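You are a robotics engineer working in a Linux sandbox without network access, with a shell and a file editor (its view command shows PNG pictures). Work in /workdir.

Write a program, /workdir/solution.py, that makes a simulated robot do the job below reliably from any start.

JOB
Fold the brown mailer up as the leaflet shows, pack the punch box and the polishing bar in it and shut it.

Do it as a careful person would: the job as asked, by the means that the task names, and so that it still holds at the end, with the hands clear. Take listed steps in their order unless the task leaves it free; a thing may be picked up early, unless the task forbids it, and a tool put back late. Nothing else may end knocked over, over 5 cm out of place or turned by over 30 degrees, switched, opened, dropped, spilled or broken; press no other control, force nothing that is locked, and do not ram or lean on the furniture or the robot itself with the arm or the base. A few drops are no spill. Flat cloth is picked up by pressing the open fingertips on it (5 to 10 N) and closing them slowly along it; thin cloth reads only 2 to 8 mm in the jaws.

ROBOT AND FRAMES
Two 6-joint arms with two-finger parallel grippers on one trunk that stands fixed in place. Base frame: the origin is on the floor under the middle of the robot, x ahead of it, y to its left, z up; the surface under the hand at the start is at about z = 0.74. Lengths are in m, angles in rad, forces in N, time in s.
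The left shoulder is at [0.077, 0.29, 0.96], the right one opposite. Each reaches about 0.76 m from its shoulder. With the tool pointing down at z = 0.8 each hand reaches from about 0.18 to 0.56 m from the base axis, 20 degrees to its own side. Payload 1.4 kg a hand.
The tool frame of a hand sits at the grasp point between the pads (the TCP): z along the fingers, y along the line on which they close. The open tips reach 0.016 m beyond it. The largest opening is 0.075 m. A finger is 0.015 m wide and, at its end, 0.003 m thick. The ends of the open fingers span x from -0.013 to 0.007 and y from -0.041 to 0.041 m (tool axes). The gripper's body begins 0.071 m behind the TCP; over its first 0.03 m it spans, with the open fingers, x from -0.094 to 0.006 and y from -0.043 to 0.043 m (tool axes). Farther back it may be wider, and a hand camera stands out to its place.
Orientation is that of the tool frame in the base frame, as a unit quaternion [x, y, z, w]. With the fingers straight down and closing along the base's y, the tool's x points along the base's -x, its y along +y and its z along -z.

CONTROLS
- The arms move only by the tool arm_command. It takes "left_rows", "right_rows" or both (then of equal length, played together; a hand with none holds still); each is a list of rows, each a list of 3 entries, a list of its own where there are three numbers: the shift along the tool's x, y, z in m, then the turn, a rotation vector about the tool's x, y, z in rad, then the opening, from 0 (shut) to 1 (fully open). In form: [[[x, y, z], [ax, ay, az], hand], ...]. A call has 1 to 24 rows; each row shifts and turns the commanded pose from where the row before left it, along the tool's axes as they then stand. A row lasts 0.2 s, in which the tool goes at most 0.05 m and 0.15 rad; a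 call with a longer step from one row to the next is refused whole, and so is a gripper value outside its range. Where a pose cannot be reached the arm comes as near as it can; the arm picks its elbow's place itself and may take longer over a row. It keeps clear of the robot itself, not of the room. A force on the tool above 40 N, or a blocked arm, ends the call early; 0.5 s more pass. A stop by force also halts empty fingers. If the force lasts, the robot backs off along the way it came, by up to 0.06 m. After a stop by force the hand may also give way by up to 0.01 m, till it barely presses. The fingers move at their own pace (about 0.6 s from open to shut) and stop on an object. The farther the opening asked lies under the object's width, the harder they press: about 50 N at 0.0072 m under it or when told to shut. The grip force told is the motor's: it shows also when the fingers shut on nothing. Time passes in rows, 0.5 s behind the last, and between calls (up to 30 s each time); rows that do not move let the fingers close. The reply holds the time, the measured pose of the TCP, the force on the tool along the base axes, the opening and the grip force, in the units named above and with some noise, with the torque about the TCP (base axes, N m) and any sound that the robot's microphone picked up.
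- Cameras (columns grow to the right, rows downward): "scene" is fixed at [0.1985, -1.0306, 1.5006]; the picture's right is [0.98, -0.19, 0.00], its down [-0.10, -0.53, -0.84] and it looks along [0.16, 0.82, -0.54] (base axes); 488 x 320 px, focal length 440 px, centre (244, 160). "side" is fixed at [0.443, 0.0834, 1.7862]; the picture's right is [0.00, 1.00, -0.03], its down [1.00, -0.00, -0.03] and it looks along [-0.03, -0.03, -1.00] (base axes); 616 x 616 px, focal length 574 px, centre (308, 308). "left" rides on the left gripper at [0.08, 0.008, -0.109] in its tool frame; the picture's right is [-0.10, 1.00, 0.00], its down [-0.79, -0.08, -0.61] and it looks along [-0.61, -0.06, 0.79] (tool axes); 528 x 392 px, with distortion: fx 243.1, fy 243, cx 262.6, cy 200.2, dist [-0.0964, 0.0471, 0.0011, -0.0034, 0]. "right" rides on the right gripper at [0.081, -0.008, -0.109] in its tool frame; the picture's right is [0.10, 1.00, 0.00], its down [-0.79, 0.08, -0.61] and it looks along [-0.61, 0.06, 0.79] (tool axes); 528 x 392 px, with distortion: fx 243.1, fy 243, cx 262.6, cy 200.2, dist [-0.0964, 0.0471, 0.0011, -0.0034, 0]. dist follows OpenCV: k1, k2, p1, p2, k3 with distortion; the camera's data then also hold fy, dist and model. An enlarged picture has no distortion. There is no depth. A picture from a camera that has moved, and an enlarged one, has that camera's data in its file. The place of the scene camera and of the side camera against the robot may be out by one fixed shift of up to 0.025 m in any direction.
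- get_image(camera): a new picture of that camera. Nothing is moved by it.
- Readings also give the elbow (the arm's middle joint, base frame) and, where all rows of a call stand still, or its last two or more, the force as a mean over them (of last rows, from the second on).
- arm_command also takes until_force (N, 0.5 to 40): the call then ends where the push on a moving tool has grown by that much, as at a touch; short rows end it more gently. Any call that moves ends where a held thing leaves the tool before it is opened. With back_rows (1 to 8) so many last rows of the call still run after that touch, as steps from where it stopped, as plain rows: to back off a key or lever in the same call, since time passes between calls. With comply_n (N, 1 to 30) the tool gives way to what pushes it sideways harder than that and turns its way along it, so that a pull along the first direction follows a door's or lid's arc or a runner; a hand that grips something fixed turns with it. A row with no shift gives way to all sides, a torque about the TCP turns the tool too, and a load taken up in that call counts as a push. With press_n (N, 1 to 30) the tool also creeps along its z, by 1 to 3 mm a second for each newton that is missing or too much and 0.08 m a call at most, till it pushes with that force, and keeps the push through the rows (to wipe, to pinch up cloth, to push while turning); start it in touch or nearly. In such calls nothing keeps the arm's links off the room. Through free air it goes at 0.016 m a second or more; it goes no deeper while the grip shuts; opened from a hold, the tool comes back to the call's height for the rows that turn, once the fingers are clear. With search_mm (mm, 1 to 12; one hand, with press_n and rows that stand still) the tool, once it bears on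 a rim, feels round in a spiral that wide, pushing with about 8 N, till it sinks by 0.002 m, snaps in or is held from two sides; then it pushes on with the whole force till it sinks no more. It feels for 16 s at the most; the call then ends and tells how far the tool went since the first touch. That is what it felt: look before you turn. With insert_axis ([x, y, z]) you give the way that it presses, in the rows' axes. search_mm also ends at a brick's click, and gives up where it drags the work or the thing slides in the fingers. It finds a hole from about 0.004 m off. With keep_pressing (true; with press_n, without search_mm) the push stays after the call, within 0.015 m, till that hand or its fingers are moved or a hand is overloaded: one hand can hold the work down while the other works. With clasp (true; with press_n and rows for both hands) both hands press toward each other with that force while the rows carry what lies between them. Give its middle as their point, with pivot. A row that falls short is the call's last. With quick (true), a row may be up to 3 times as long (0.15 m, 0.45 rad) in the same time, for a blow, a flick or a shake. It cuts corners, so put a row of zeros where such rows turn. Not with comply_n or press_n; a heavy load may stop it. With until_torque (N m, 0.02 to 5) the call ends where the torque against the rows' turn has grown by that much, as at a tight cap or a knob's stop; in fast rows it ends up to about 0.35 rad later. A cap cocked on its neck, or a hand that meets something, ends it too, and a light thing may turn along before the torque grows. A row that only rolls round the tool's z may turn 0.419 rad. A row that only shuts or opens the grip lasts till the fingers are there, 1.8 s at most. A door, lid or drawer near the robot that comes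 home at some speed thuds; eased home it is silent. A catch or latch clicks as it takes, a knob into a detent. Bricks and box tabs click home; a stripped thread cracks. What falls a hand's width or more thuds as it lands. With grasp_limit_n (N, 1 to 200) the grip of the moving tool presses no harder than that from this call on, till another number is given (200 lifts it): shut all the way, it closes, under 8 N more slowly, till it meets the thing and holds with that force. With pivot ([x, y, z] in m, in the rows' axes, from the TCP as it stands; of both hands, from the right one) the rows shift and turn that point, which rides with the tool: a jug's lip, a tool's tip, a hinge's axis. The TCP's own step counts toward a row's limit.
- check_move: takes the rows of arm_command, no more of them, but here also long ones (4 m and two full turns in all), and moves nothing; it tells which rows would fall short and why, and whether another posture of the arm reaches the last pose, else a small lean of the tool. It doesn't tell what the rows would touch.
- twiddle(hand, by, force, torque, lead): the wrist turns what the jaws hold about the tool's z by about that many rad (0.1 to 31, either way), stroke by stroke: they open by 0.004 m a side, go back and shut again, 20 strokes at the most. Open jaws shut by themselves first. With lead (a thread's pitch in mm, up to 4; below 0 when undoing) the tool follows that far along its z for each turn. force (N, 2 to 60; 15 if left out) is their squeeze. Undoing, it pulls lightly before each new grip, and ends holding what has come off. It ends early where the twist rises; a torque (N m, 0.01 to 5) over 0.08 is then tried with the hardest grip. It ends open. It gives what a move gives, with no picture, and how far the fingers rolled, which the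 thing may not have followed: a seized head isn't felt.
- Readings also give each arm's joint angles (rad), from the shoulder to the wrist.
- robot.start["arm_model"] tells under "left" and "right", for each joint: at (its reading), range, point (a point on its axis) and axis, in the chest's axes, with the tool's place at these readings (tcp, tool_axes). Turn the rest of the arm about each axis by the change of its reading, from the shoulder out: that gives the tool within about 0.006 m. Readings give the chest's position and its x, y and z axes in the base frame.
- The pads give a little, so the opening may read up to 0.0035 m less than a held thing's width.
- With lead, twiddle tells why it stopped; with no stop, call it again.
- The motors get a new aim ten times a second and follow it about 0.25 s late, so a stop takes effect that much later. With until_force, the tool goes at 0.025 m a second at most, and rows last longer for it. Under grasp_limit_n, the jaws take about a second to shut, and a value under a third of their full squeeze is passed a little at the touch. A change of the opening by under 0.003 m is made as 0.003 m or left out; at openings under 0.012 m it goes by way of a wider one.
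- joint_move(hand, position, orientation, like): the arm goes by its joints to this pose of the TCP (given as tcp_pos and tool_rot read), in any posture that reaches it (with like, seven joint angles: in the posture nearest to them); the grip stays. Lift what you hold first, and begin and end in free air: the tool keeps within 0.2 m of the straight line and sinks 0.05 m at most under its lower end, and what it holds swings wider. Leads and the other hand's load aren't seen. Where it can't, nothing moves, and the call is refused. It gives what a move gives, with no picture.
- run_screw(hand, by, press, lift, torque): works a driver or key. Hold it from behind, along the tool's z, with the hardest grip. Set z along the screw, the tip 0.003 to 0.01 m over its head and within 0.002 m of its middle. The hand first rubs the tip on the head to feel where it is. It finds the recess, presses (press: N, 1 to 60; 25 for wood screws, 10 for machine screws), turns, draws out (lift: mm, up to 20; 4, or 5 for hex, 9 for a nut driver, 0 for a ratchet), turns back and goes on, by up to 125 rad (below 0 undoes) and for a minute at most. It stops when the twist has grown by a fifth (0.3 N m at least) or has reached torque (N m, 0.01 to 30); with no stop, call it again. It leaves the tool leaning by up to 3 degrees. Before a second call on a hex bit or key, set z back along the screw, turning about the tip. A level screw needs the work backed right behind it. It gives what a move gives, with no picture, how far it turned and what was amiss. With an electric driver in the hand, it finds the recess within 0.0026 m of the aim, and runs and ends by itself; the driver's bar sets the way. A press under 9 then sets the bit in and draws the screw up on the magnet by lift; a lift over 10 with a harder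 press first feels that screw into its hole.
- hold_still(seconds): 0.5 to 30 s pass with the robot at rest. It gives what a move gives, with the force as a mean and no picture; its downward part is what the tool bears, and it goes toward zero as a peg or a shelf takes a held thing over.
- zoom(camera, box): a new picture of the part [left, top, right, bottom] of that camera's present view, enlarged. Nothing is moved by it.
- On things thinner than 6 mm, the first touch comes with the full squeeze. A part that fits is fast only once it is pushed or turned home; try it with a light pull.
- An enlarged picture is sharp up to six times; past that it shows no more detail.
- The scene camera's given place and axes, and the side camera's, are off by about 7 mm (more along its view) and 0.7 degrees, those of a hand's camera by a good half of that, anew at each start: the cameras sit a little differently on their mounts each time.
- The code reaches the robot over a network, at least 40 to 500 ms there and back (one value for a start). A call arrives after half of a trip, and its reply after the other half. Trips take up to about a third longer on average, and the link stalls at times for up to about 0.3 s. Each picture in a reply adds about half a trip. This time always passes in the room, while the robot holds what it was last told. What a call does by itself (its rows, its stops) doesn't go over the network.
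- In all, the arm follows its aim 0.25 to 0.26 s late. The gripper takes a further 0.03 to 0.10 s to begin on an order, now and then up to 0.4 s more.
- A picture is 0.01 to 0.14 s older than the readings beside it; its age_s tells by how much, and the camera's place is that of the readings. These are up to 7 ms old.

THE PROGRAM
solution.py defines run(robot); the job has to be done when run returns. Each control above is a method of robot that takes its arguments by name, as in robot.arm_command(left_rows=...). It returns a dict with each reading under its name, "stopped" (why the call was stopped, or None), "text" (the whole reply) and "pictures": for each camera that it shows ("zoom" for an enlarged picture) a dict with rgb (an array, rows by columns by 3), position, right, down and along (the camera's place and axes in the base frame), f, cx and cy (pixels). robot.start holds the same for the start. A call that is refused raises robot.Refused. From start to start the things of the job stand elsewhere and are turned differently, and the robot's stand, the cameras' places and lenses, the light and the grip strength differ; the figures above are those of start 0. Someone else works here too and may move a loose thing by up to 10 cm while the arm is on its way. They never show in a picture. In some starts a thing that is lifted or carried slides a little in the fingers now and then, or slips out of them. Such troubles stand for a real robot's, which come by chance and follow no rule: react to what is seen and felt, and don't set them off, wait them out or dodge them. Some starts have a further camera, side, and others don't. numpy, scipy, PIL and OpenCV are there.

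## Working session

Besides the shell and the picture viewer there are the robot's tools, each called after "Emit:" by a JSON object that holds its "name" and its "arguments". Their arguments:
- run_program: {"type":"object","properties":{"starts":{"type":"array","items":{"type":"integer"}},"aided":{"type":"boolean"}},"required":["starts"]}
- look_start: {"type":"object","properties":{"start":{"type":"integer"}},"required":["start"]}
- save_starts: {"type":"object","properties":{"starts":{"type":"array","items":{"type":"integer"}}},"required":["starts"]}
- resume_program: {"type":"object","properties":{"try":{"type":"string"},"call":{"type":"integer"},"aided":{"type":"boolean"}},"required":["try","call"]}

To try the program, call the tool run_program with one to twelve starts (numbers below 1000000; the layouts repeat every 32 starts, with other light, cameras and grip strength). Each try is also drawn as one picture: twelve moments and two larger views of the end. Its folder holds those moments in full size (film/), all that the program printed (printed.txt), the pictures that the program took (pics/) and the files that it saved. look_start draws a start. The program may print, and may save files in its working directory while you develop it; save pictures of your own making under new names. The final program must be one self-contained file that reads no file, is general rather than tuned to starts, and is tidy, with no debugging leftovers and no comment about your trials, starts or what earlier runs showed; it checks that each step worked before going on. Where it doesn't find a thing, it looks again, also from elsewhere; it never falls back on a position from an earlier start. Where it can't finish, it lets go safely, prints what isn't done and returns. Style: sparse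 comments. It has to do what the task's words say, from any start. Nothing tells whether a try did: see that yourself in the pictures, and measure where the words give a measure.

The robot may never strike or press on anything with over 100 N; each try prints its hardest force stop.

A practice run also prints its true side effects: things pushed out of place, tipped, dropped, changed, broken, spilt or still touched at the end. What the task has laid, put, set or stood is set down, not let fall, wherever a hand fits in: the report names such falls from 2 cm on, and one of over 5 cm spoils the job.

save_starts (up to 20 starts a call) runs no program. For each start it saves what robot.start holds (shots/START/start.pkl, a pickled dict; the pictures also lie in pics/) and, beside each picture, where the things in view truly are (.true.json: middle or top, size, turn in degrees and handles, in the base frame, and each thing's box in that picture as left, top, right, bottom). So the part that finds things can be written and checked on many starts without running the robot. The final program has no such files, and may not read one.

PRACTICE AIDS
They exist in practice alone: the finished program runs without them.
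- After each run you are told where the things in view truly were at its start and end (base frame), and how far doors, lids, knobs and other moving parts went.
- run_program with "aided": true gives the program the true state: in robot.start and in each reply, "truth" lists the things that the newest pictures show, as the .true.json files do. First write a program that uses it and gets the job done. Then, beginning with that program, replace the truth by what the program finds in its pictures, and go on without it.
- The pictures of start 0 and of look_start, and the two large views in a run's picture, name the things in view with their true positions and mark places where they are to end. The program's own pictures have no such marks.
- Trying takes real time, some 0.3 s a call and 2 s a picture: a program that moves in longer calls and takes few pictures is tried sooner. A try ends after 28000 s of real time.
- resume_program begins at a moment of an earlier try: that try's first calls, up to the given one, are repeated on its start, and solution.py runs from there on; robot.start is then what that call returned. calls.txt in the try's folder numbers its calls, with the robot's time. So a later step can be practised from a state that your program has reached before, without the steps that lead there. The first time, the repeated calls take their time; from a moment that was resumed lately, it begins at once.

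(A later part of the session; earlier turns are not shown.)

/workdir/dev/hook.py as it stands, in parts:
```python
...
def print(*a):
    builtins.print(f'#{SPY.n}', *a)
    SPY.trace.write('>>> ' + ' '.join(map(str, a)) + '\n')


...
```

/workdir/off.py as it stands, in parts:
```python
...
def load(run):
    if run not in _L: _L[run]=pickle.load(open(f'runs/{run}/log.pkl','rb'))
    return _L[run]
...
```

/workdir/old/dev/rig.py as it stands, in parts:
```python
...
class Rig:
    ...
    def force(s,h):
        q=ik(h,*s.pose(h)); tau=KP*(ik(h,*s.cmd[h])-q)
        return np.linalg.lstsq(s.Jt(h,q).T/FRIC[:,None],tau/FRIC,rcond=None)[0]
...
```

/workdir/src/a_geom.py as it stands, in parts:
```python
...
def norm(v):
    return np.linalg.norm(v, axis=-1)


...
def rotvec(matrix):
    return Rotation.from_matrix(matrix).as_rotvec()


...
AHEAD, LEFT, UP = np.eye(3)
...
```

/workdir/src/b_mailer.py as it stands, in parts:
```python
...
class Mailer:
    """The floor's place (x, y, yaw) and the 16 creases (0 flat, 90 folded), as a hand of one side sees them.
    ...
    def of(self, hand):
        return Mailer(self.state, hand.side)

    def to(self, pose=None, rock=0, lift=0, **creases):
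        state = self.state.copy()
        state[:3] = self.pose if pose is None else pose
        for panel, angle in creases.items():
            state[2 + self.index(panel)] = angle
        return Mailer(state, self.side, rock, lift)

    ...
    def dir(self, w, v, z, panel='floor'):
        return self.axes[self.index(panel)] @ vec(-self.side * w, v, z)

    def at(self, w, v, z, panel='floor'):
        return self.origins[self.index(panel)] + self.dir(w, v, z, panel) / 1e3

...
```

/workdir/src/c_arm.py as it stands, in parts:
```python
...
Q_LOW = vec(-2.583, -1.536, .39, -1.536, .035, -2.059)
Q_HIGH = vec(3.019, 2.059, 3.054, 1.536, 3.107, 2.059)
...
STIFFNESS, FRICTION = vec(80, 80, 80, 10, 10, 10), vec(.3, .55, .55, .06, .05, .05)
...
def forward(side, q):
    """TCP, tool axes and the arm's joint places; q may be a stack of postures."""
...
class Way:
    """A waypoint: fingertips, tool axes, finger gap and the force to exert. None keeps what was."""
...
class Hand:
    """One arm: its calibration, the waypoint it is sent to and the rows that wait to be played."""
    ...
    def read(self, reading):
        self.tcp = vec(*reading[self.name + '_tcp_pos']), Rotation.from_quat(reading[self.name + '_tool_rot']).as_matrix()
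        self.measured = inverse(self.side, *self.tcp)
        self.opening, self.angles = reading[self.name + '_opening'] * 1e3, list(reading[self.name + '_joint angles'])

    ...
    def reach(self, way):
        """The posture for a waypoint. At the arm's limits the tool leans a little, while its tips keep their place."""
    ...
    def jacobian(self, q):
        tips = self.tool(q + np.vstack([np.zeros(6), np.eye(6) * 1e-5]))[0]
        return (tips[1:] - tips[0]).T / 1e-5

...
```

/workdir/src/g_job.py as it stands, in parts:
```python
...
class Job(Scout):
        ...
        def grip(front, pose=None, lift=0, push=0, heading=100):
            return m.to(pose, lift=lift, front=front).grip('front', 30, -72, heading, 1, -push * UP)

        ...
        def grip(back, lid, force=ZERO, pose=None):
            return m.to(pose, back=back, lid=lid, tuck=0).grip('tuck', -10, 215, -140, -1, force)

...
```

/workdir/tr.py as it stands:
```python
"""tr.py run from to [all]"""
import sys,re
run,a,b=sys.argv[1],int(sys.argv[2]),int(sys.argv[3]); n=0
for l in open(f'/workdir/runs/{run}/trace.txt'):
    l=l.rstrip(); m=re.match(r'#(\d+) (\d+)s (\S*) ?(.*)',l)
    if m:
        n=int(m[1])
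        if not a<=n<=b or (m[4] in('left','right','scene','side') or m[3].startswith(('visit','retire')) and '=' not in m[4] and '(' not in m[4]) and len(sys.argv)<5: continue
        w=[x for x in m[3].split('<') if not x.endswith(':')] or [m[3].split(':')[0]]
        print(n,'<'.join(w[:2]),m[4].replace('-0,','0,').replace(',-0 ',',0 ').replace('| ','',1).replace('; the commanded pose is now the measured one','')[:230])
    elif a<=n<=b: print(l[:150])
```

```bash
cd /workdir; python3 tr.py 072_start9 324 372 | cut -c1-250; echo; python3 tr.py 072_start19 377 441 | cut -c1-250
```

```text
look 433,3,-83.1 wR=94 share 0.82 ERR 1,2,0.0 (0.3s)
>>> 754s stage 10 fold the right wing: ok
325 pinch:74<pinch_tuck:689 432,1,-83.2 |l -59,41,96 e-4,0,-6 F0,1,12 o2 |r 44,40,207 e27,-3,25 F2,-6,-2 o30
326 pinch:74<pinch_tuck:689 432,1,-83.2 |l -59,41,96 e-4,0,-6 F0,2,13 o2 |r 18,42,183 e1,-1,0 F1,2,2 o2
327 fold_tuck:697 432,1,-83.1 tuck=72 |l -59,41,96 e-4,-1,-6 F0,2,12 o2 |r 20,13,159 e3,0,0 F1,-3,6 o2
328 fold_tuck:705 432,1,-83.1 tuck=67 |l -59,41,96 e-4,-1,-6 F-1,1,12 o2 |r 20,5,150 e2,1,2 F1,1,3 o32
329 sweep:88<fold_tuck:706 432,1,-83.1 tuck=80 |l -59,40,96 e-4,-1,-6 F-1,0,11 o2 |r 21,2,140 e2,1,2 F0,0,6 o32
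330 sweep:88<fold_tuck:706 432,1,-83.1 tuck=101 |l -59,40,97 e-4,-1,-6 F0,4,11 o2 |r 22,3,129 e3,1,0 F1,0,5 o32
331 sweep:88<fold_tuck:706 432,1,-83.1 tuck=123 |l -58,40,97 e-3,-1,-6 F-1,5,11 o2 |r 23,8,118 e4,2,0 F0,-5,2 o32
332 fold_tuck:707 432,1,-83.1 |l -59,40,97 e-3,-1,-6 F0,5,12 o2 |r 23,8,117 e4,3,-1 F0,-3,4 o32
333 fold_tuck:709 432,1,-83.2 tuck=70 |l -59,41,96 e-4,0,-6 F-1,3,13 o2 |r 19,8,157 e0,1,2 F0,4,-6 o32
334 fold_tuck:711 432,1,-83.2 |l -59,41,96 e-4,0,-6 F-2,3,12 o2 |r 56,-28,165 e2,-1,1 F-2,3,-3 o32
335 anchor 432,1,-83.1 |l -59,41,96 e-4,0,-6 F-1,2,13 o2 |r 15,-118,273 e2,2,0 F0,1,-1 o74
look 433,2,-83.1 tuck=70 share 0.80 ERR 1,1,-0.0 (0.3s)
>>> 785s stage 11 fold the tuck flap: ok
338 pinch:74<pinch_tuck:689 432,1,-83.1 |l -59,41,96 e-4,0,-6 F0,4,12 o2 |r 89,-22,199 e72,-45,41 F-1,3,0 o30
339 pinch:74<pinch_tuck:689 432,1,-83.1 |l -59,41,96 e-4,0,-6 F0,3,12 o2 |r 19,23,157 e1,0,0 F2,-1,0 o2
340 fold_last_wing:720 436,-1,-83.1 tilt1(u1,v1) pun(442,-1,753,-81,1) pol(440,-2,770,92,1) |l -59,44,103 e-1,6,1 F-1,0,-1 o2 |r 17,21,160 e2,2,2 F0,1,-1 o2 stopped=stopped in row 2 (right hand): the arm was blocked
>>> fold the left wing: stopped in row 2 (right hand): the arm was blocked; the commanded pose is now the measured one
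341 recover:799 435,0,-83.4 lid=5 |l -102,40,163 e-2,-4,-7 F1,-1,-3 o27 |r 53,-12,208 e0,-1,-3 F-2,1,-4 o27
342 anchor 435,0,-83.3 |l -186,-47,218 e0,-2,0 F0,3,1 o75
343 anchor 435,0,-83.3
344 anchor 435,0,-83.3 |r 75,-80,158 e-1,-1,-2 F-2,1,1 o75
345 anchor 435,0,-83.3
look 435,0,-83.1 lid=4 share 0.86 ERR 1,0,0.3 (0.7s)
349 pinch:74<pinch_tuck:689 435,0,-83.3 |r 60,-25,167 e42,-42,11 F0,-1,6 o30
350 pinch:74<pinch_tuck:689 435,0,-83.3 |r 17,15,155 e-1,-1,-1 F1,-1,2 o2
351 fold_last_wing:720 439,0,-83.3 lid=8 tuck=68 pol(443,0,768,92,0) |r 17,12,155 e0,0,-1 F0,1,0 o2 stopped=stopped in row 2 (right hand): the arm was blocked
>>> fold the left wing: stopped in row 2 (right hand): the arm was blocked; the commanded pose is now the measured one
352 recover:799 439,0,-83.3 |l -220,-50,297 e0,0,1 F2,-9,-7 o75 |r 54,-21,203 e1,1,-1 F-1,2,-4 o27
353 anchor 439,0,-83.3 |l -126,-45,219 e1,0,-2 F-4,-6,-2 o75
354 anchor 439,0,-83.3
355 anchor 439,0,-83.3 |r 47,-147,195 e0,1,2 F2,-6,-4 o75
356 anchor 439,0,-83.3 |r 47,-147,195 e-1,1,2 F0,-1,-1 o75
357 anchor 439,0,-83.3
look 439,1,-83.1 lid=7 share 0.83 ERR 0,1,0.2 (0.7s)
361 pinch:74<pinch_tuck:689 439,0,-83.3 |r 88,-35,190 e71,-46,35 F0,0,3 o30
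362 pinch:74<pinch_tuck:689 439,0,-83.3 |r 16,12,154 e-1,0,0 F0,-2,0 o2
363 fold_last_wing:720 439,0,-83.3 |r 17,11,151 e0,0,-3 F1,0,9 o2
364 sweep:88<fold_wing:668 439,0,-83.3 wL=28 |l -95,28,109 e3,-1,4 F-1,6,0 o0 |r 17,11,152 e0,0,-3 F3,-1,5 o2
365 sweep:88<fold_wing:668 439,1,-83.4 wL=54 |l -89,23,106 e1,-4,2 F-1,3,1 o13 |r 17,11,151 e-1,-1,-3 F3,0,10 o2
366 sweep:88<fold_wing:668 439,1,-83.3 wL=75 |l -79,24,104 e2,-4,-1 F-6,-7,5 o29 |r 17,11,151 e-1,-1,-3 F1,-2,6 o2
367 sweep:88<fold_wing:668 439,1,-83.3 wL=92 |l -70,32,105 e-1,2,1 F-3,1,1 o44 |r 17,11,151 e-1,-1,-4 F2,-1,10 o2
368 sweep:88<fold_wing:668 443,-1,-84.0 wL=100 tilt1(u0,v1) pun(449,-1,752,-82,1) pol(447,-2,769,91,1) |l -66,27,104 e-2,1,0 F-1,1,0 o44 |r 16,9,156 e1,1,1 F0,1,-1 o2 stopped=stopped in row 2 (right hand): the arm was blocked
>>> fold the left wing: stopped in row 2 (right hand): the arm was blocked; the commanded pose is now the measured one
369 recover:799 443,-1,-84.0 wL=53 |l -112,23,160 e1,0,0 F1,4,-5 o69 |r 51,-26,203 e-1,0,-1 F-1,-1,4 o27
370 anchor 443,-1,-84.0 |l -103,-82,169 e2,-1,-1 F0,6,-1 o74
371 anchor 443,-1,-84.0
372 anchor 443,-1,-84.0 |r 70,-87,96 e77,16,-68 F-1,1,-1 o75

look 432,2,-83.9 share 0.90 ERR 0,-0,-0.2 wL=-4 (0.3s)
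>>> 797s stage 10 fold the right wing: ok
378 pinch:74<pinch_tuck:689 431,2,-83.6 |l -57,41,96 e-3,1,-6 F0,2,12 o2 |r 19,42,179 e1,-1,-4 F0,2,1 o2
379 fold_tuck:697 430,2,-84.7 tuck=70 |l -57,40,97 e-2,-1,-6 F-1,1,12 o2 |r 20,15,159 e2,0,-1 F-1,3,2 o2
380 fold_tuck:705 429,2,-84.5 tuck=67 |l -57,41,97 e-2,-1,-6 F-1,3,12 o2 |r 22,4,150 e2,-2,1 F0,2,4 o32
381 sweep:88<fold_tuck:706 429,2,-84.5 tuck=85 |l -57,41,97 e-1,0,-6 F0,4,13 o2 |r 22,1,137 e2,-3,0 F1,5,2 o32
382 sweep:88<fold_tuck:706 429,2,-84.5 tuck=107 |l -57,40,96 e-1,-1,-6 F-1,3,11 o2 |r 24,3,126 e4,-1,0 F0,-4,5 o32
383 sweep:88<fold_tuck:706 429,1,-84.5 tuck=129 |l -57,40,96 e-1,-1,-6 F0,4,11 o2 |r 24,10,116 e5,1,0 F-1,-4,1 o32
384 fold_tuck:707 430,1,-84.2 |l -57,40,96 e-1,-1,-6 F0,3,12 o2 |r 24,10,116 e5,1,0 F0,-3,3 o32
385 fold_tuck:709 430,1,-84.2 tuck=73 |l -57,41,96 e-2,0,-6 F-1,2,12 o2 |r 21,6,156 e1,-3,2 F-1,0,-3 o32
386 fold_tuck:711 430,1,-84.2 |l -57,41,96 e-2,0,-6 F-2,4,12 o2 |r 58,-27,165 e3,-2,0 F-4,3,-3 o32
387 anchor 430,1,-84.2 |l -58,41,96 e-2,0,-6 F0,3,12 o2 |r 135,-69,165 e16,13,-30 F0,1,-1 o75
388 anchor 430,1,-84.2 |l -58,41,96 e-2,0,-6 F1,3,13 o2 |r 120,-82,197 e1,0,2 F0,1,0 o75
look 430,1,-84.2 share 0.91 ERR 1,-0,0.1 wL=-4 (0.4s)
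>>> 827s stage 11 fold the tuck flap: ok
392 pinch:74<pinch_tuck:689 430,1,-84.2 |l -58,41,96 e-2,-1,-6 F0,4,11 o2 |r 98,-20,170 e79,-42,13 F2,1,3 o30
393 pinch:74<pinch_tuck:689 430,1,-84.2 |l -58,41,96 e-2,-1,-6 F0,4,13 o2 |r 19,20,157 e1,-2,0 F1,0,1 o2
394 fold_last_wing:720 434,-2,-84.4 tilt2(u1,v1) pun(444,-7,754,97,2) pol(444,-6,771,-89,2) |l -57,43,105 e2,5,2 F-1,0,-1 o2 |r 17,18,160 e2,-1,4 F0,0,-1 o2 stopped=stopped in row 2 (right hand): the arm was blocked
>>> fold the left wing: stopped in row 2 (right hand): the arm was blocked; the commanded pose is now the measured one
395 recover:799 432,0,-84.4 lid=4 pun(441,-6,751,98,0) pol(442,-5,768,-89,0) |l -101,41,162 e-3,-3,-9 F1,-1,-2 o27 |r 53,-14,204 e-1,1,-5 F0,0,-5 o27
396 anchor 432,0,-84.4 |l -96,-129,204 e0,-4,-1 F-1,0,-1 o75
397 anchor 432,0,-84.4
398 anchor 432,0,-84.4 |r 68,-169,207 e-1,-1,-1 F0,-1,-1 o75
399 anchor 432,0,-84.4
look 432,-1,-84.5 lid=4 wL=1 share 0.83 ERR 0,-1,-0.0 (1.0s)
404 pinch:74<pinch_tuck:689 432,0,-84.4 |r 90,-28,190 e70,-45,35 F0,1,-5 o30
405 pinch:74<pinch_tuck:689 432,0,-84.4 |r 19,16,155 e0,-1,0 F1,-1,1 o2
406 fold_last_wing:720 432,0,-84.5 |r 19,16,152 e0,-1,-3 F2,-4,3 o2
407 sweep:88<fold_wing:668 432,0,-84.5 |l -94,49,112 e1,16,7 F0,9,-4 o0 |r 18,16,152 e-1,-2,-3 F2,-2,6 o2
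408 sweep:88<fold_wing:668 432,0,-84.5 tuck=74 wL=32 |l -93,32,108 e2,-1,2 F-3,6,2 o0 |r 19,17,152 e-1,0,-3 F3,-4,7 o2
409 sweep:88<fold_wing:668 432,0,-84.5 wL=55 |l -89,26,106 e0,-5,1 F-2,2,0 o13 |r 18,17,152 e-1,-1,-3 F2,-3,7 o2
410 sweep:88<fold_wing:668 432,0,-84.5 wL=73 |l -79,31,105 e0,-1,0 F-2,-2,2 o29 |r 17,16,152 e-2,-1,-3 F2,-2,4 o2
411 sweep:88<fold_wing:668 432,0,-84.5 wL=91 |l -70,37,107 e0,1,2 F-3,1,0 o42 |r 17,17,152 e-2,-1,-3 F3,-4,6 o2
412 sweep:88<fold_wing:668 432,0,-84.5 wL=108 |l -60,33,106 e1,-1,1 F-5,-6,4 o45 |r 17,17,152 e-2,-1,-3 F2,-1,7 o2
413 fold_wing:670<fold_last_wing:724 432,0,-84.5 back=90 wL=159 |l -41,39,97 e-3,-1,-1 F-3,-4,1 o14 |r 19,18,152 e0,0,-3 F1,-2,8 o2
414 fold_wing:671<fold_last_wing:724 432,0,-84.5 |r 19,18,152 e0,1,-3 F1,-1,8 o2
415 fold_wing:674<fold_last_wing:724 432,0,-84.5 wL=92 |l -137,39,116 e-1,0,0 F2,-2,-2 o46 |r 19,18,152 e0,1,-3 F1,-1,8 o2
416 fold_last_wing:726 432,0,-84.5 tuck=73 |r 55,-18,161 e1,-1,-1 F-2,1,-4 o34
417 anchor 432,0,-84.5 |l -132,-71,172 e0,-3,-2 F0,1,-1 o75
418 anchor 432,0,-84.5 lid=6 |r 44,-141,204 e0,0,0 F0,0,1 o75
look 432,-1,-84.5 share 0.87 ERR 1,-1,-0.0 (0.8s)
>>> 900s stage 12 fold the left wing: ok
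423 lower_lid:732<shut:767 432,0,-84.5 |l -310,-93,240 e0,-1,1 F-2,4,0 o75
424 press:65<lower_lid:733 432,0,-84.4 |r 78,-9,60 e3,-1,-4 F1,2,11 o0
425 lower_lid:740<shut:767 432,0,-84.4 |l -19,26,169 e1,-2,0 F0,2,2 o54 |r 78,-9,60 e2,-1,-4 F0,1,10 o0
426 lower_lid:744<shut:767 430,1,-83.4 lid=22 tuck=122 |l -19,6,118 e-1,-5,-2 F0,0,1 o37 |r 78,-9,60 e2,-1,-4 F1,1,11 o0
427 lower_lid:748<shut:767 430,1,-83.2 lid=69 tuck=116 |l -20,-25,72 e-1,-8,-4 F-2,-1,4 o38 |r 78,-9,60 e2,-1,-4 F0,0,10 o0
428 lower_lid:756<shut:767 430,1,-83.2 |l -20,-25,72 e-1,-8,-4 F-1,-2,5 o38 |r 91,-8,95 e0,1,1 F-1,5,-2 o0
429 shut:776 430,1,-83.2 lid=74 tuck=112 |l -22,-27,68 e-3,-9,-7 F-2,-4,6 o38 |r 41,-19,82 e3,-2,-6 F0,1,4 o0
430 shut:779 427,3,-88.6 lid=72 tuck=103 pun(436,-4,751,93,0) pol(436,-3,768,-93,0) |l -76,-46,119 e-1,-2,-2 F4,5,-4 o46 |r 44,-10,82 e2,0,-6 F0,0,4 o0
431 shut:781 426,3,-88.6 back=91 lid=92 tuck=88 |r 47,-13,60 e5,1,-4 F-1,3,10 o0
432 shut:781 426,3,-88.6 |r 46,-14,61 e4,0,-4 F1,1,10 o0
433 shut:783 426,3,-88.6 |r 43,-12,123 e1,1,-1 F-1,-1,-4 o0
434 anchor 426,3,-88.6 |l -97,-106,192 e1,0,-1 F0,0,-1 o75
435 anchor 426,3,-88.6 |r 151,-50,211 e0,0,0 F-1,0,-2 o75
>>> look 427,2,-88.9 back=92 tuck=84 wR=95 wL=118 share 0.94 ERR 0,-1,-0.2 tuck=-4 wL=27 (4.5s)
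>>> 960s stage 13 shut the lid: ok
440 anchor 426,3,-88.6 |l -300,-109,239 e0,1,0 F1,0,-2 o75
441 anchor 427,3,-88.6 |r 299,-124,237 e-1,0,-1 F0,4,2 o75
```

```bash
cd /workdir; python3 tr.py 072_start19 120 177 | cut -c1-250; echo;  python3 tr.py 072_start27 352 392 | cut -c1-250
```

```text
look 433,-6,-25.5 share 0.91 ERR -1,-0,-0.1 (0.6s)
>>> 257s stage 2 fold the front wall: ok
122 press:65<fold_back:304 434,-5,-25.5 |r 133,2,2 e0,-2,-5 F0,-1,12 o0
123 pinch:74<fold_back:310 434,-5,-25.5 tuck=18 |l 8,211,27 e-1,-1,1 F-1,1,2 o2 |r 133,2,2 e0,-2,-5 F0,0,11 o0
124 pinch:74<fold_back:310 434,-5,-25.5 |l 8,211,27 e-1,-1,1 F0,1,1 o2 |r 133,2,2 e0,-2,-5 F0,0,11 o0
125 fold_back:314 432,-8,-24.2 back=106 lid=28 tuck=-3 |l 8,-45,134 e-1,11,6 F-4,5,2 o2 |r 133,2,2 e-1,-2,-5 F0,0,10 o0
126 fold_back:314 432,-8,-24.2 back=108 |l 7,-49,131 e-2,7,3 F-1,2,2 o2 |r 133,2,2 e-1,-2,-5 F-1,0,11 o0 left hand out of reach, approached as far as the arm can=row 1 (row 1: the arm would meet the other arm; short by 0.006 m and 0.035 rad)
>>> fold the back wall: row 1 (row 1: the arm would meet the other arm; short by 0.006 m and 0.035 rad)
127 recover:799 401,-50,-15.1 back=79 lid=24 tuck=4 tilt14(u0,v14) |l -22,-26,191 e1,-9,-4 F0,1,-2 o27 |r 134,-26,16 e-20,-15,-55 F5,2,-4 o0
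128 anchor 399,-53,-11.7 back=53 lid=18 |l -78,117,168 e5,-7,-9 F4,-2,0 o75
129 anchor 399,-53,-11.7
130 anchor 399,-53,-11.7 |r 40,-68,148 e-15,8,-43 F-5,-3,-2 o75
131 anchor 399,-53,-11.7
>>> look 400,-53,-192.0 back=78 lid=2 share 0.49 ERR 0,0,179.8 back=25 lid=-16 tuck=-4 (4.1s)
136 anchor 399,-53,-11.7 |l -159,327,239 e0,-1,0 F-1,-2,-2 o75
137 anchor 399,-53,-11.7 |r -37,-261,240 e0,-1,2 F3,2,-1 o75
look 399,-55,-11.8 back=53 lid=19 share 0.84 ERR -0,-1,-0.0 (3.8s)
142 anchor 399,-53,-11.7 |l -96,93,272 e0,-2,0 F5,-1,3 o75
143 anchor 399,-53,-11.7 |r -71,-134,202 e-1,0,0 F2,0,1 o75
look 399,-53,-11.8 share 0.83 ERR -1,0,-0.1 (0.7s)
148 fetch:225<fold_back:302 399,-53,-11.7 |l -160,328,238 e-1,0,0 F2,1,1 o75
149 fetch:225<fold_back:302 399,-53,-11.7 |r -38,-261,238 e0,-1,-1 F-4,2,-5 o75
150 enter:68<pinch:72 399,-53,-11.7 |r -38,-261,238 e-1,-1,-1 F-2,2,-1 o75
151 pinch:74<fetch:230 400,-53,-11.7 |l 26,-54,35 e2,0,4 F0,-2,3 o2
152 pinch:74<fetch:230 400,-53,-11.7 |l 26,-54,36 e2,0,4 F1,-1,2 o2
153 fetch:232<fold_back:302 423,-16,-27.4 back=52 |l 25,-53,35 e0,-6,3 F-6,3,1 o2
154 fetch:232<fold_back:302 427,-12,-27.5 |l 25,-53,35 e2,-6,3 F3,-2,2 o2
155 fetch:235<fold_back:302 427,-12,-27.3 |l -9,-64,80 e-1,-1,-2 F5,-3,-2 o22
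156 fetch:236<fold_back:302 427,-12,-27.3 |l -151,57,231 e-1,2,-1 F1,-2,1 o75
157 fetch:236<fold_back:302 427,-12,-27.3 |r 14,-133,198 e0,-2,-1 F1,1,1 o75
look 426,-12,-27.2 share 0.87 ERR -0,-0,0.0 (0.1s)
162 press:65<fold_back:304 427,-12,-27.1 |r 134,4,1 e0,-1,-5 F-8,-5,14 o0
163 pinch:74<fold_back:310 427,-12,-27.1 tuck=0 |l 10,122,146 e0,1,-2 F-2,0,0 o2 |r 135,3,2 e2,-2,-5 F0,0,10 o0
164 fold_back:314 426,-12,-27.1 back=116 lid=22 tuck=-5 |l 9,-61,124 e-1,-2,-4 F2,-1,1 o2 |r 135,3,2 e2,-2,-5 F0,1,10 o0
165 fold_back:317 426,-12,-27.3 |l 10,-61,124 e-1,-2,-4 F-1,1,2 o2 |r 29,-308,238 e0,1,-1 F5,2,3 o75
166 fold_back:319 426,-12,-27.5 back=135 lid=24 tuck=-12 beR=-1 |l 10,-95,83 e-1,-3,-9 F-6,10,6 o2
167 fold_back:319 426,-12,-27.5 |l 10,-95,83 e-1,-3,-9 F-1,2,3 o2
168 fold_back:321 427,-10,-27.2 back=81 lid=18 tuck=-2 |l 9,42,165 e-1,1,-2 F3,-1,0 o2
169 fold_back:323 436,-50,-89.9 back=78 tuck=1 tilt1(u0,v1) |l 9,48,167 e-2,1,1 F-3,-7,-1 o2
170 fold_back:325 435,-50,-90.2 |l -37,45,203 e-1,2,-2 F3,7,0 o30
171 anchor 435,-50,-90.0 |l -64,-75,265 e1,-1,-2 F2,2,0 o75
172 anchor 435,-50,-89.9 |r 149,-61,184 e0,0,1 F-2,-6,0 o75
look 435,-50,-89.9 tuck=1 share 0.80 ERR -1,-1,0.0 (0.7s)
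>>> 381s stage 3 fold the back wall: ok
177 pinch:74<fold_ears:343 435,-50,-89.9 |r 39,-55,33 e0,-1,1 F2,-1,0 o2

look 431,2,-83.7 share 0.79 ERR -2,0,0.1 wL=-4 (0.3s)
>>> 730s stage 11 fold the tuck flap: ok
354 pinch:74<pinch_tuck:689 433,1,-83.8 |l -57,39,100 e-1,0,-2 F0,1,12 o2 |r 51,-12,164 e34,-34,8 F2,-3,4 o30
355 pinch:74<pinch_tuck:689 433,1,-83.8 tuck=73 |l -57,39,100 e-1,0,-2 F-1,2,12 o2 |r 17,22,156 e-1,-1,0 F1,-1,1 o2
356 fold_last_wing:720 433,1,-83.8 |l -57,39,100 e-1,0,-2 F0,2,11 o2 |r 17,20,153 e-1,-2,-4 F3,1,10 o2
357 let_go:158<fold_last_wing:722 433,1,-83.8 lid=3 |l -121,38,146 e2,-1,1 F-1,8,-2 o34 |r 17,21,153 e-1,-2,-3 F-1,2,6 o2
358 sweep:88<fold_wing:668 433,1,-83.8 wL=27 |l -92,33,111 e5,-1,5 F-3,1,1 o0 |r 17,21,153 e0,-1,-3 F2,-3,10 o2
359 sweep:88<fold_wing:668 433,1,-83.8 wL=50 |l -88,31,111 e1,-1,5 F-3,3,1 o16 |r 17,21,153 e-1,-1,-4 F2,-2,7 o2
360 sweep:88<fold_wing:668 433,1,-83.8 wL=70 |l -79,33,108 e1,-1,2 F-2,-3,1 o30 |r 16,21,153 e-2,-2,-4 F1,-2,7 o2
361 sweep:88<fold_wing:668 433,1,-83.8 wL=91 |l -68,35,109 e2,0,3 F-3,5,0 o44 |r 16,21,152 e-2,-2,-4 F2,-2,6 o2
362 sweep:88<fold_wing:668 433,1,-83.8 wL=106 |l -61,37,109 e1,0,3 F-2,3,-1 o44 |r 16,21,152 e-2,-2,-4 F1,-1,8 o2
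363 fold_wing:670<fold_last_wing:724 433,1,-83.8 wL=159 |l -41,39,100 e-2,-2,1 F-3,-3,1 o14 |r 17,22,152 e-1,-1,-4 F0,0,5 o2
364 fold_wing:671<fold_last_wing:724 433,1,-83.8 |r 17,22,152 e-1,-1,-4 F1,0,5 o2
365 fold_wing:674<fold_last_wing:724 433,1,-83.9 wL=91 |l -138,41,118 e1,0,2 F2,-3,-2 o46 |r 17,22,152 e-1,-1,-4 F1,-1,6 o2
366 fold_last_wing:726 433,1,-83.9 lid=7 tuck=71 |r 54,-12,166 e1,-1,0 F-2,2,-7 o34
367 anchor 433,1,-83.9 |l -61,-147,195 e0,-1,1 F-1,0,0 o75
368 anchor 433,1,-83.9 |r 37,-121,176 e0,11,-12 F1,0,-3 o75
369 anchor 433,1,-83.9 |r 38,-132,188 e0,0,0 F2,-4,-3 o75
look 433,3,-83.8 share 0.83 ERR 0,1,0.1 (3.0s)
>>> 773s stage 12 fold the left wing: ok
374 lower_lid:732<shut:767 433,1,-83.9 |l -308,-90,239 e2,0,1 F1,1,0 o75
375 press:65<lower_lid:733 433,1,-83.9 |r 75,-8,61 e1,0,-3 F0,4,10 o0
376 lower_lid:740<shut:767 433,1,-83.9 |l -19,26,172 e2,-2,3 F-1,-2,1 o54 |r 75,-8,61 e1,0,-3 F0,0,10 o0
377 lower_lid:744<shut:767 433,1,-83.9 lid=27 tuck=112 |l -22,1,121 e0,-8,0 F0,4,2 o36 |r 75,-8,61 e1,0,-3 F1,0,11 o0
378 lower_lid:748<shut:767 433,1,-83.9 lid=73 tuck=103 |l -23,-29,71 e-2,-10,-5 F-3,-2,7 o39 |r 75,-8,61 e1,0,-3 F0,1,10 o0
379 lower_lid:756<shut:767 433,1,-83.9 iL=86 |l -24,-29,71 e-2,-10,-5 F-2,-2,6 o39 |r 90,-7,93 e1,1,-1 F-1,0,-2 o0
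380 shut:776 433,1,-83.9 tL=93 |l -24,-29,71 e-2,-10,-5 F-1,-1,5 o39 |r 39,-21,84 e3,-4,-4 F-1,6,1 o0
381 shut:779 430,3,-85.9 tuck=101 |l -79,-43,124 e0,0,2 F4,4,-3 o46 |r 41,-16,83 e3,-3,-5 F1,1,3 o0
382 shut:781 430,3,-85.9 lid=92 tuck=88 |r 44,-21,59 e5,-4,-6 F1,-6,10 o0
383 shut:781 430,3,-85.9 |r 43,-21,59 e5,-4,-6 F1,1,10 o0
384 shut:783 430,3,-85.9 |r 40,-17,125 e1,0,0 F-1,2,-3 o0
385 anchor 430,3,-85.9 |l -92,-87,156 e0,1,3 F0,0,-1 o75
386 anchor 430,3,-85.9 |r 94,-44,268 e0,-1,-1 F0,-1,0 o75
>>> look 430,3,-85.8 back=94 lid=88 tuck=86 wR=108 wL=98 share 0.85 ERR 0,0,0.0 wR=15 wL=7 (5.2s)
>>> 835s stage 13 shut the lid: ok
391 anchor 430,3,-85.9 |l -304,-98,242 e1,0,3 F3,-1,-4 o75
392 anchor 430,3,-85.9 |r 295,-142,236 e1,-1,-2 F1,4,2 o75
```

```bash
cd /workdir; ls runs/072_start9; grep -E "^ *(329|331|339|340|341|351|363|368)\b" runs/072_start9/calls.txt | cut -c1-600; grep -l "blocked" runs/0[5-7]*/trace.txt; grep -h "blocked" runs/0[5-7]*/trace.txt | grep "^#" | cut -c1-330
```

```text
calls.txt
film
film.png
log.pkl
pics
printed.txt
solution.py
trace.txt
329 770.2 s arm_command
331 772.7 s arm_command
339 796.1 s arm_command
340 797.8 s arm_command
341 800.6 s arm_command
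351 824.1 s arm_command
363 850.8 s arm_command
368 861.5 s arm_command
runs/072_start19/trace.txt
runs/072_start9/trace.txt
#394 840s fold_last_wing:720 | 434,-2,-84.4 tilt2(u1,v1) pun(444,-7,754,97,2) pol(444,-6,771,-89,2) |l -57,43,105 e2,5,2 F-1,-0,-1 o2 |r 17,18,160 e2,-1,4 F-0,0,-1 o2 stopped=stopped in row 2 (right hand): the arm was blocked; the commanded pose is now the measured one
#340 798s fold_last_wing:720 | 436,-1,-83.1 tilt1(u1,v1) pun(442,-1,753,-81,1) pol(440,-2,770,92,1) |l -59,44,103 e-1,6,1 F-1,-0,-1 o2 |r 17,21,160 e2,2,2 F-0,1,-1 o2 stopped=stopped in row 2 (right hand): the arm was blocked; the commanded pose is now the measured one
#351 824s fold_last_wing:720 | 439,0,-83.3 lid=8 tuck=68 pol(443,0,768,92,0) |r 17,12,155 e-0,-0,-1 F0,1,-0 o2 stopped=stopped in row 2 (right hand): the arm was blocked; the commanded pose is now the measured one
#368 862s braced:<sweep:88<fold_wing:668<fold_last_wing:724 | 443,-1,-84.0 wL=100 tilt1(u0,v1) pun(449,-1,752,-82,1) pol(447,-2,769,91,1) |l -66,27,104 e-2,1,0 F-1,1,-0 o44 |r 16,9,156 e1,1,1 F-0,1,-1 o2 stopped=stopped in row 2 (right hand): the arm was blocked; the commanded pose is now the measured one
```

```bash
cd /workdir; cat > /tmp/c.py <<'E'
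exec(open('off.py').read())
np.set_printoptions(precision=2,suppress=True,linewidth=200)
start=pickle.load(open('shots/1/start.pkl','rb'))
def get(run,stage):
    st=[s for s in pickle.load(open(f'runs/{run}/log.pkl','rb'))['states'] if s['stage']==stage][0]
    hs=[]
    for (n,s),d in zip((('left',1),('right',-1)),st['hands']):
        h=Hand(n,s,start); h.errors=dict((k[1],v[1]) for k,v in d[1])['errors']; hs.append(h)
    m=Mailer(*dict((k[1],v[1]) for k,v in st['job'][1])['mailer'])
    return hs,m
def show(label,h,w):
    q=h.reach(w); lead=(w.force@h.jacobian(q))/STIFFNESS
    a,b=forward(h.side,q),forward(h.side,np.clip(q+lead,Q_LOW,Q_HIGH))
    print(label,'q',q,'lead',lead,'d',(b[0]-a[0])*1e3,round(norm(b[0]-a[0])*1e3),'turn',round(norm(rotvec(b[1]@a[1].T)),2),'zero',np.degrees(h.errors[:6]).round(1))
for run in '072_start9','072_start19','072_start27','071_start5','071_start4','070_start2':
    (l,r),m=get(run,12); m=m.of(r)
    show(run+' hold',r,m.grip('tuck',18,220,-135,-1,-7*UP))
    ax=m.to(tuck=72).grip('tuck',18,230,-135,-1).axes
    for ang,p in (87,6.2),(87,9),(110,6):
        b=m.to(tuck=ang); show('   sweep',r,Way(b.at(20,236,-1.5,'tuck')+m.to(tuck=72).dir(0,0,1,'tuck')*.016,ax,32,b.dir(0,0,p,'tuck')))
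E
python3 /tmp/c.py
```

```text
072_start9 hold q [ 0.55  0.46  2.48 -1.09  1.19 -1.4 ] lead [0.   0.04 0.03 0.17 0.   0.03] d [-28.39 -17.98 -67.83] 76 turn 0.26 zero [ 0.7 -0.3 -0.6 -2.2  1.2 -1.4]
   sweep q [ 0.58  0.55  2.58 -1.3   1.23 -1.4 ] lead [0.   0.04 0.03 0.16 0.   0.03] d [-23.83 -15.13 -58.55] 65 turn 0.23 zero [ 0.7 -0.3 -0.6 -2.2  1.2 -1.4]
   sweep q [ 0.58  0.55  2.58 -1.3   1.23 -1.4 ] lead [0.   0.05 0.04 0.23 0.   0.04] d [-37.65 -23.97 -82.98] 94 turn 0.33 zero [ 0.7 -0.3 -0.6 -2.2  1.2 -1.4]
   sweep q [ 0.58  0.63  2.56 -1.37  1.22 -1.41] lead [-0.01  0.03  0.01  0.13  0.02  0.02] d [-13.1  -16.51 -46.76] 51 turn 0.18 zero [ 0.7 -0.3 -0.6 -2.2  1.2 -1.4]
072_start19 hold q [ 0.59  0.51  2.52 -1.25  1.29 -1.43] lead [0.   0.04 0.03 0.18 0.   0.03] d [-24.32 -16.24 -69.33] 75 turn 0.26 zero [ 0.1  0.  -0.3 -0.9 -1.9  0.1]
   sweep q [ 0.62  0.54  2.6  -1.34  1.32 -1.41] lead [ 0.    0.03  0.02  0.16 -0.    0.03] d [-21.97 -14.56 -59.13] 65 turn 0.23 zero [ 0.1  0.  -0.3 -0.9 -1.9  0.1]
   sweep q [ 0.62  0.54  2.6  -1.34  1.32 -1.41] lead [ 0.    0.05  0.04  0.23 -0.    0.04] d [-34.92 -23.3  -83.96] 94 turn 0.33 zero [ 0.1  0.  -0.3 -0.9 -1.9  0.1]
   sweep q [ 0.61  0.62  2.58 -1.41  1.32 -1.41] lead [-0.01  0.03  0.01  0.13  0.02  0.02] d [-11.86 -16.24 -47.25] 51 turn 0.18 zero [ 0.1  0.  -0.3 -0.9 -1.9  0.1]
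072_start27 hold q [ 0.59  0.53  2.5  -1.26  1.25 -1.43] lead [0.   0.04 0.03 0.18 0.   0.03] d [-24.35 -16.   -69.72] 76 turn 0.26 zero [ 0.2 -0.2  0.3 -1.4  0.2 -0.2]
   sweep q [ 0.61  0.56  2.57 -1.35  1.27 -1.41] lead [ 0.    0.04  0.02  0.16 -0.    0.03] d [-21.79 -14.45 -59.35] 65 turn 0.23 zero [ 0.2 -0.2  0.3 -1.4  0.2 -0.2]
   sweep q [ 0.61  0.56  2.57 -1.35  1.27 -1.41] lead [ 0.    0.05  0.04  0.23 -0.    0.04] d [-34.68 -23.12 -84.3 ] 94 turn 0.33 zero [ 0.2 -0.2  0.3 -1.4  0.2 -0.2]
   sweep q [ 0.61  0.64  2.56 -1.41  1.27 -1.41] lead [-0.01  0.03  0.01  0.13  0.02  0.02] d [-11.5  -16.04 -47.41] 51 turn 0.18 zero [ 0.2 -0.2  0.3 -1.4  0.2 -0.2]
071_start5 hold q [ 0.63  0.51  2.55 -1.28  1.29 -1.43] lead [0.   0.04 0.03 0.18 0.   0.03] d [-23.64 -16.9  -68.55] 74 turn 0.26 zero [-0.6  0.   0.4 -1.7 -1.3  0. ]
   sweep q [ 0.66  0.55  2.62 -1.38  1.32 -1.41] lead [ 0.    0.03  0.02  0.16 -0.    0.03] d [-20.85 -15.11 -58.32] 64 turn 0.22 zero [-0.6  0.   0.4 -1.7 -1.3  0. ]
   sweep q [ 0.66  0.55  2.62 -1.38  1.32 -1.41] lead [ 0.    0.05  0.03  0.23 -0.    0.04] d [-33.16 -24.19 -82.84] 92 turn 0.33 zero [-0.6  0.   0.4 -1.7 -1.3  0. ]
   sweep q [ 0.65  0.64  2.6  -1.45  1.32 -1.41] lead [-0.01  0.03  0.01  0.13  0.02  0.02] d [-10.75 -16.36 -46.52] 50 turn 0.18 zero [-0.6  0.   0.4 -1.7 -1.3  0. ]
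071_start4 hold q [ 0.61  0.45  2.53 -1.18  1.25 -1.42] lead [0.   0.04 0.03 0.18 0.   0.03] d [-24.39 -17.27 -68.68] 75 turn 0.26 zero [-0.2 -0.   0.1 -0.2  0.1  0.2]
   sweep q [ 0.64  0.52  2.61 -1.35  1.28 -1.42] lead [ 0.    0.03  0.03  0.16 -0.    0.03] d [-21.13 -14.7  -59.04] 64 turn 0.23 zero [-0.2 -0.   0.1 -0.2  0.1  0.2]
   sweep q [ 0.64  0.52  2.61 -1.35  1.28 -1.42] lead [ 0.    0.05  0.04  0.23 -0.    0.04] d [-33.65 -23.57 -83.87] 93 turn 0.33 zero [-0.2 -0.   0.1 -0.2  0.1  0.2]
   sweep q [ 0.64  0.6   2.6  -1.41  1.28 -1.42] lead [-0.01  0.03  0.01  0.13  0.02  0.02] d [-10.97 -16.04 -47.21] 51 turn 0.18 zero [-0.2 -0.   0.1 -0.2  0.1  0.2]
070_start2 hold q [ 0.58  0.5   2.55 -1.35  1.2  -1.42] lead [0.   0.04 0.03 0.18 0.   0.03] d [-21.12 -13.78 -69.56] 74 turn 0.26 zero [ 0.3 -0.  -0.2  2.3  2.4 -1.4]
   sweep q [ 0.6   0.56  2.63 -1.47  1.22 -1.41] lead [0.   0.03 0.02 0.16 0.   0.03] d [-18.21 -12.32 -59.09] 63 turn 0.23 zero [ 0.3 -0.  -0.2  2.3  2.4 -1.4]
   sweep q [ 0.6   0.56  2.63 -1.47  1.22 -1.41] lead [0.   0.05 0.03 0.23 0.   0.04] d [-29.52 -20.01 -84.22] 91 turn 0.33 zero [ 0.3 -0.  -0.2  2.3  2.4 -1.4]
   sweep q [ 0.6   0.63  2.61 -1.52  1.22 -1.41] lead [-0.01  0.03  0.01  0.13  0.02  0.02] d [ -8.53 -14.15 -46.7 ] 50 turn 0.18 zero [ 0.3 -0.  -0.2  2.3  2.4 -1.4]
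```

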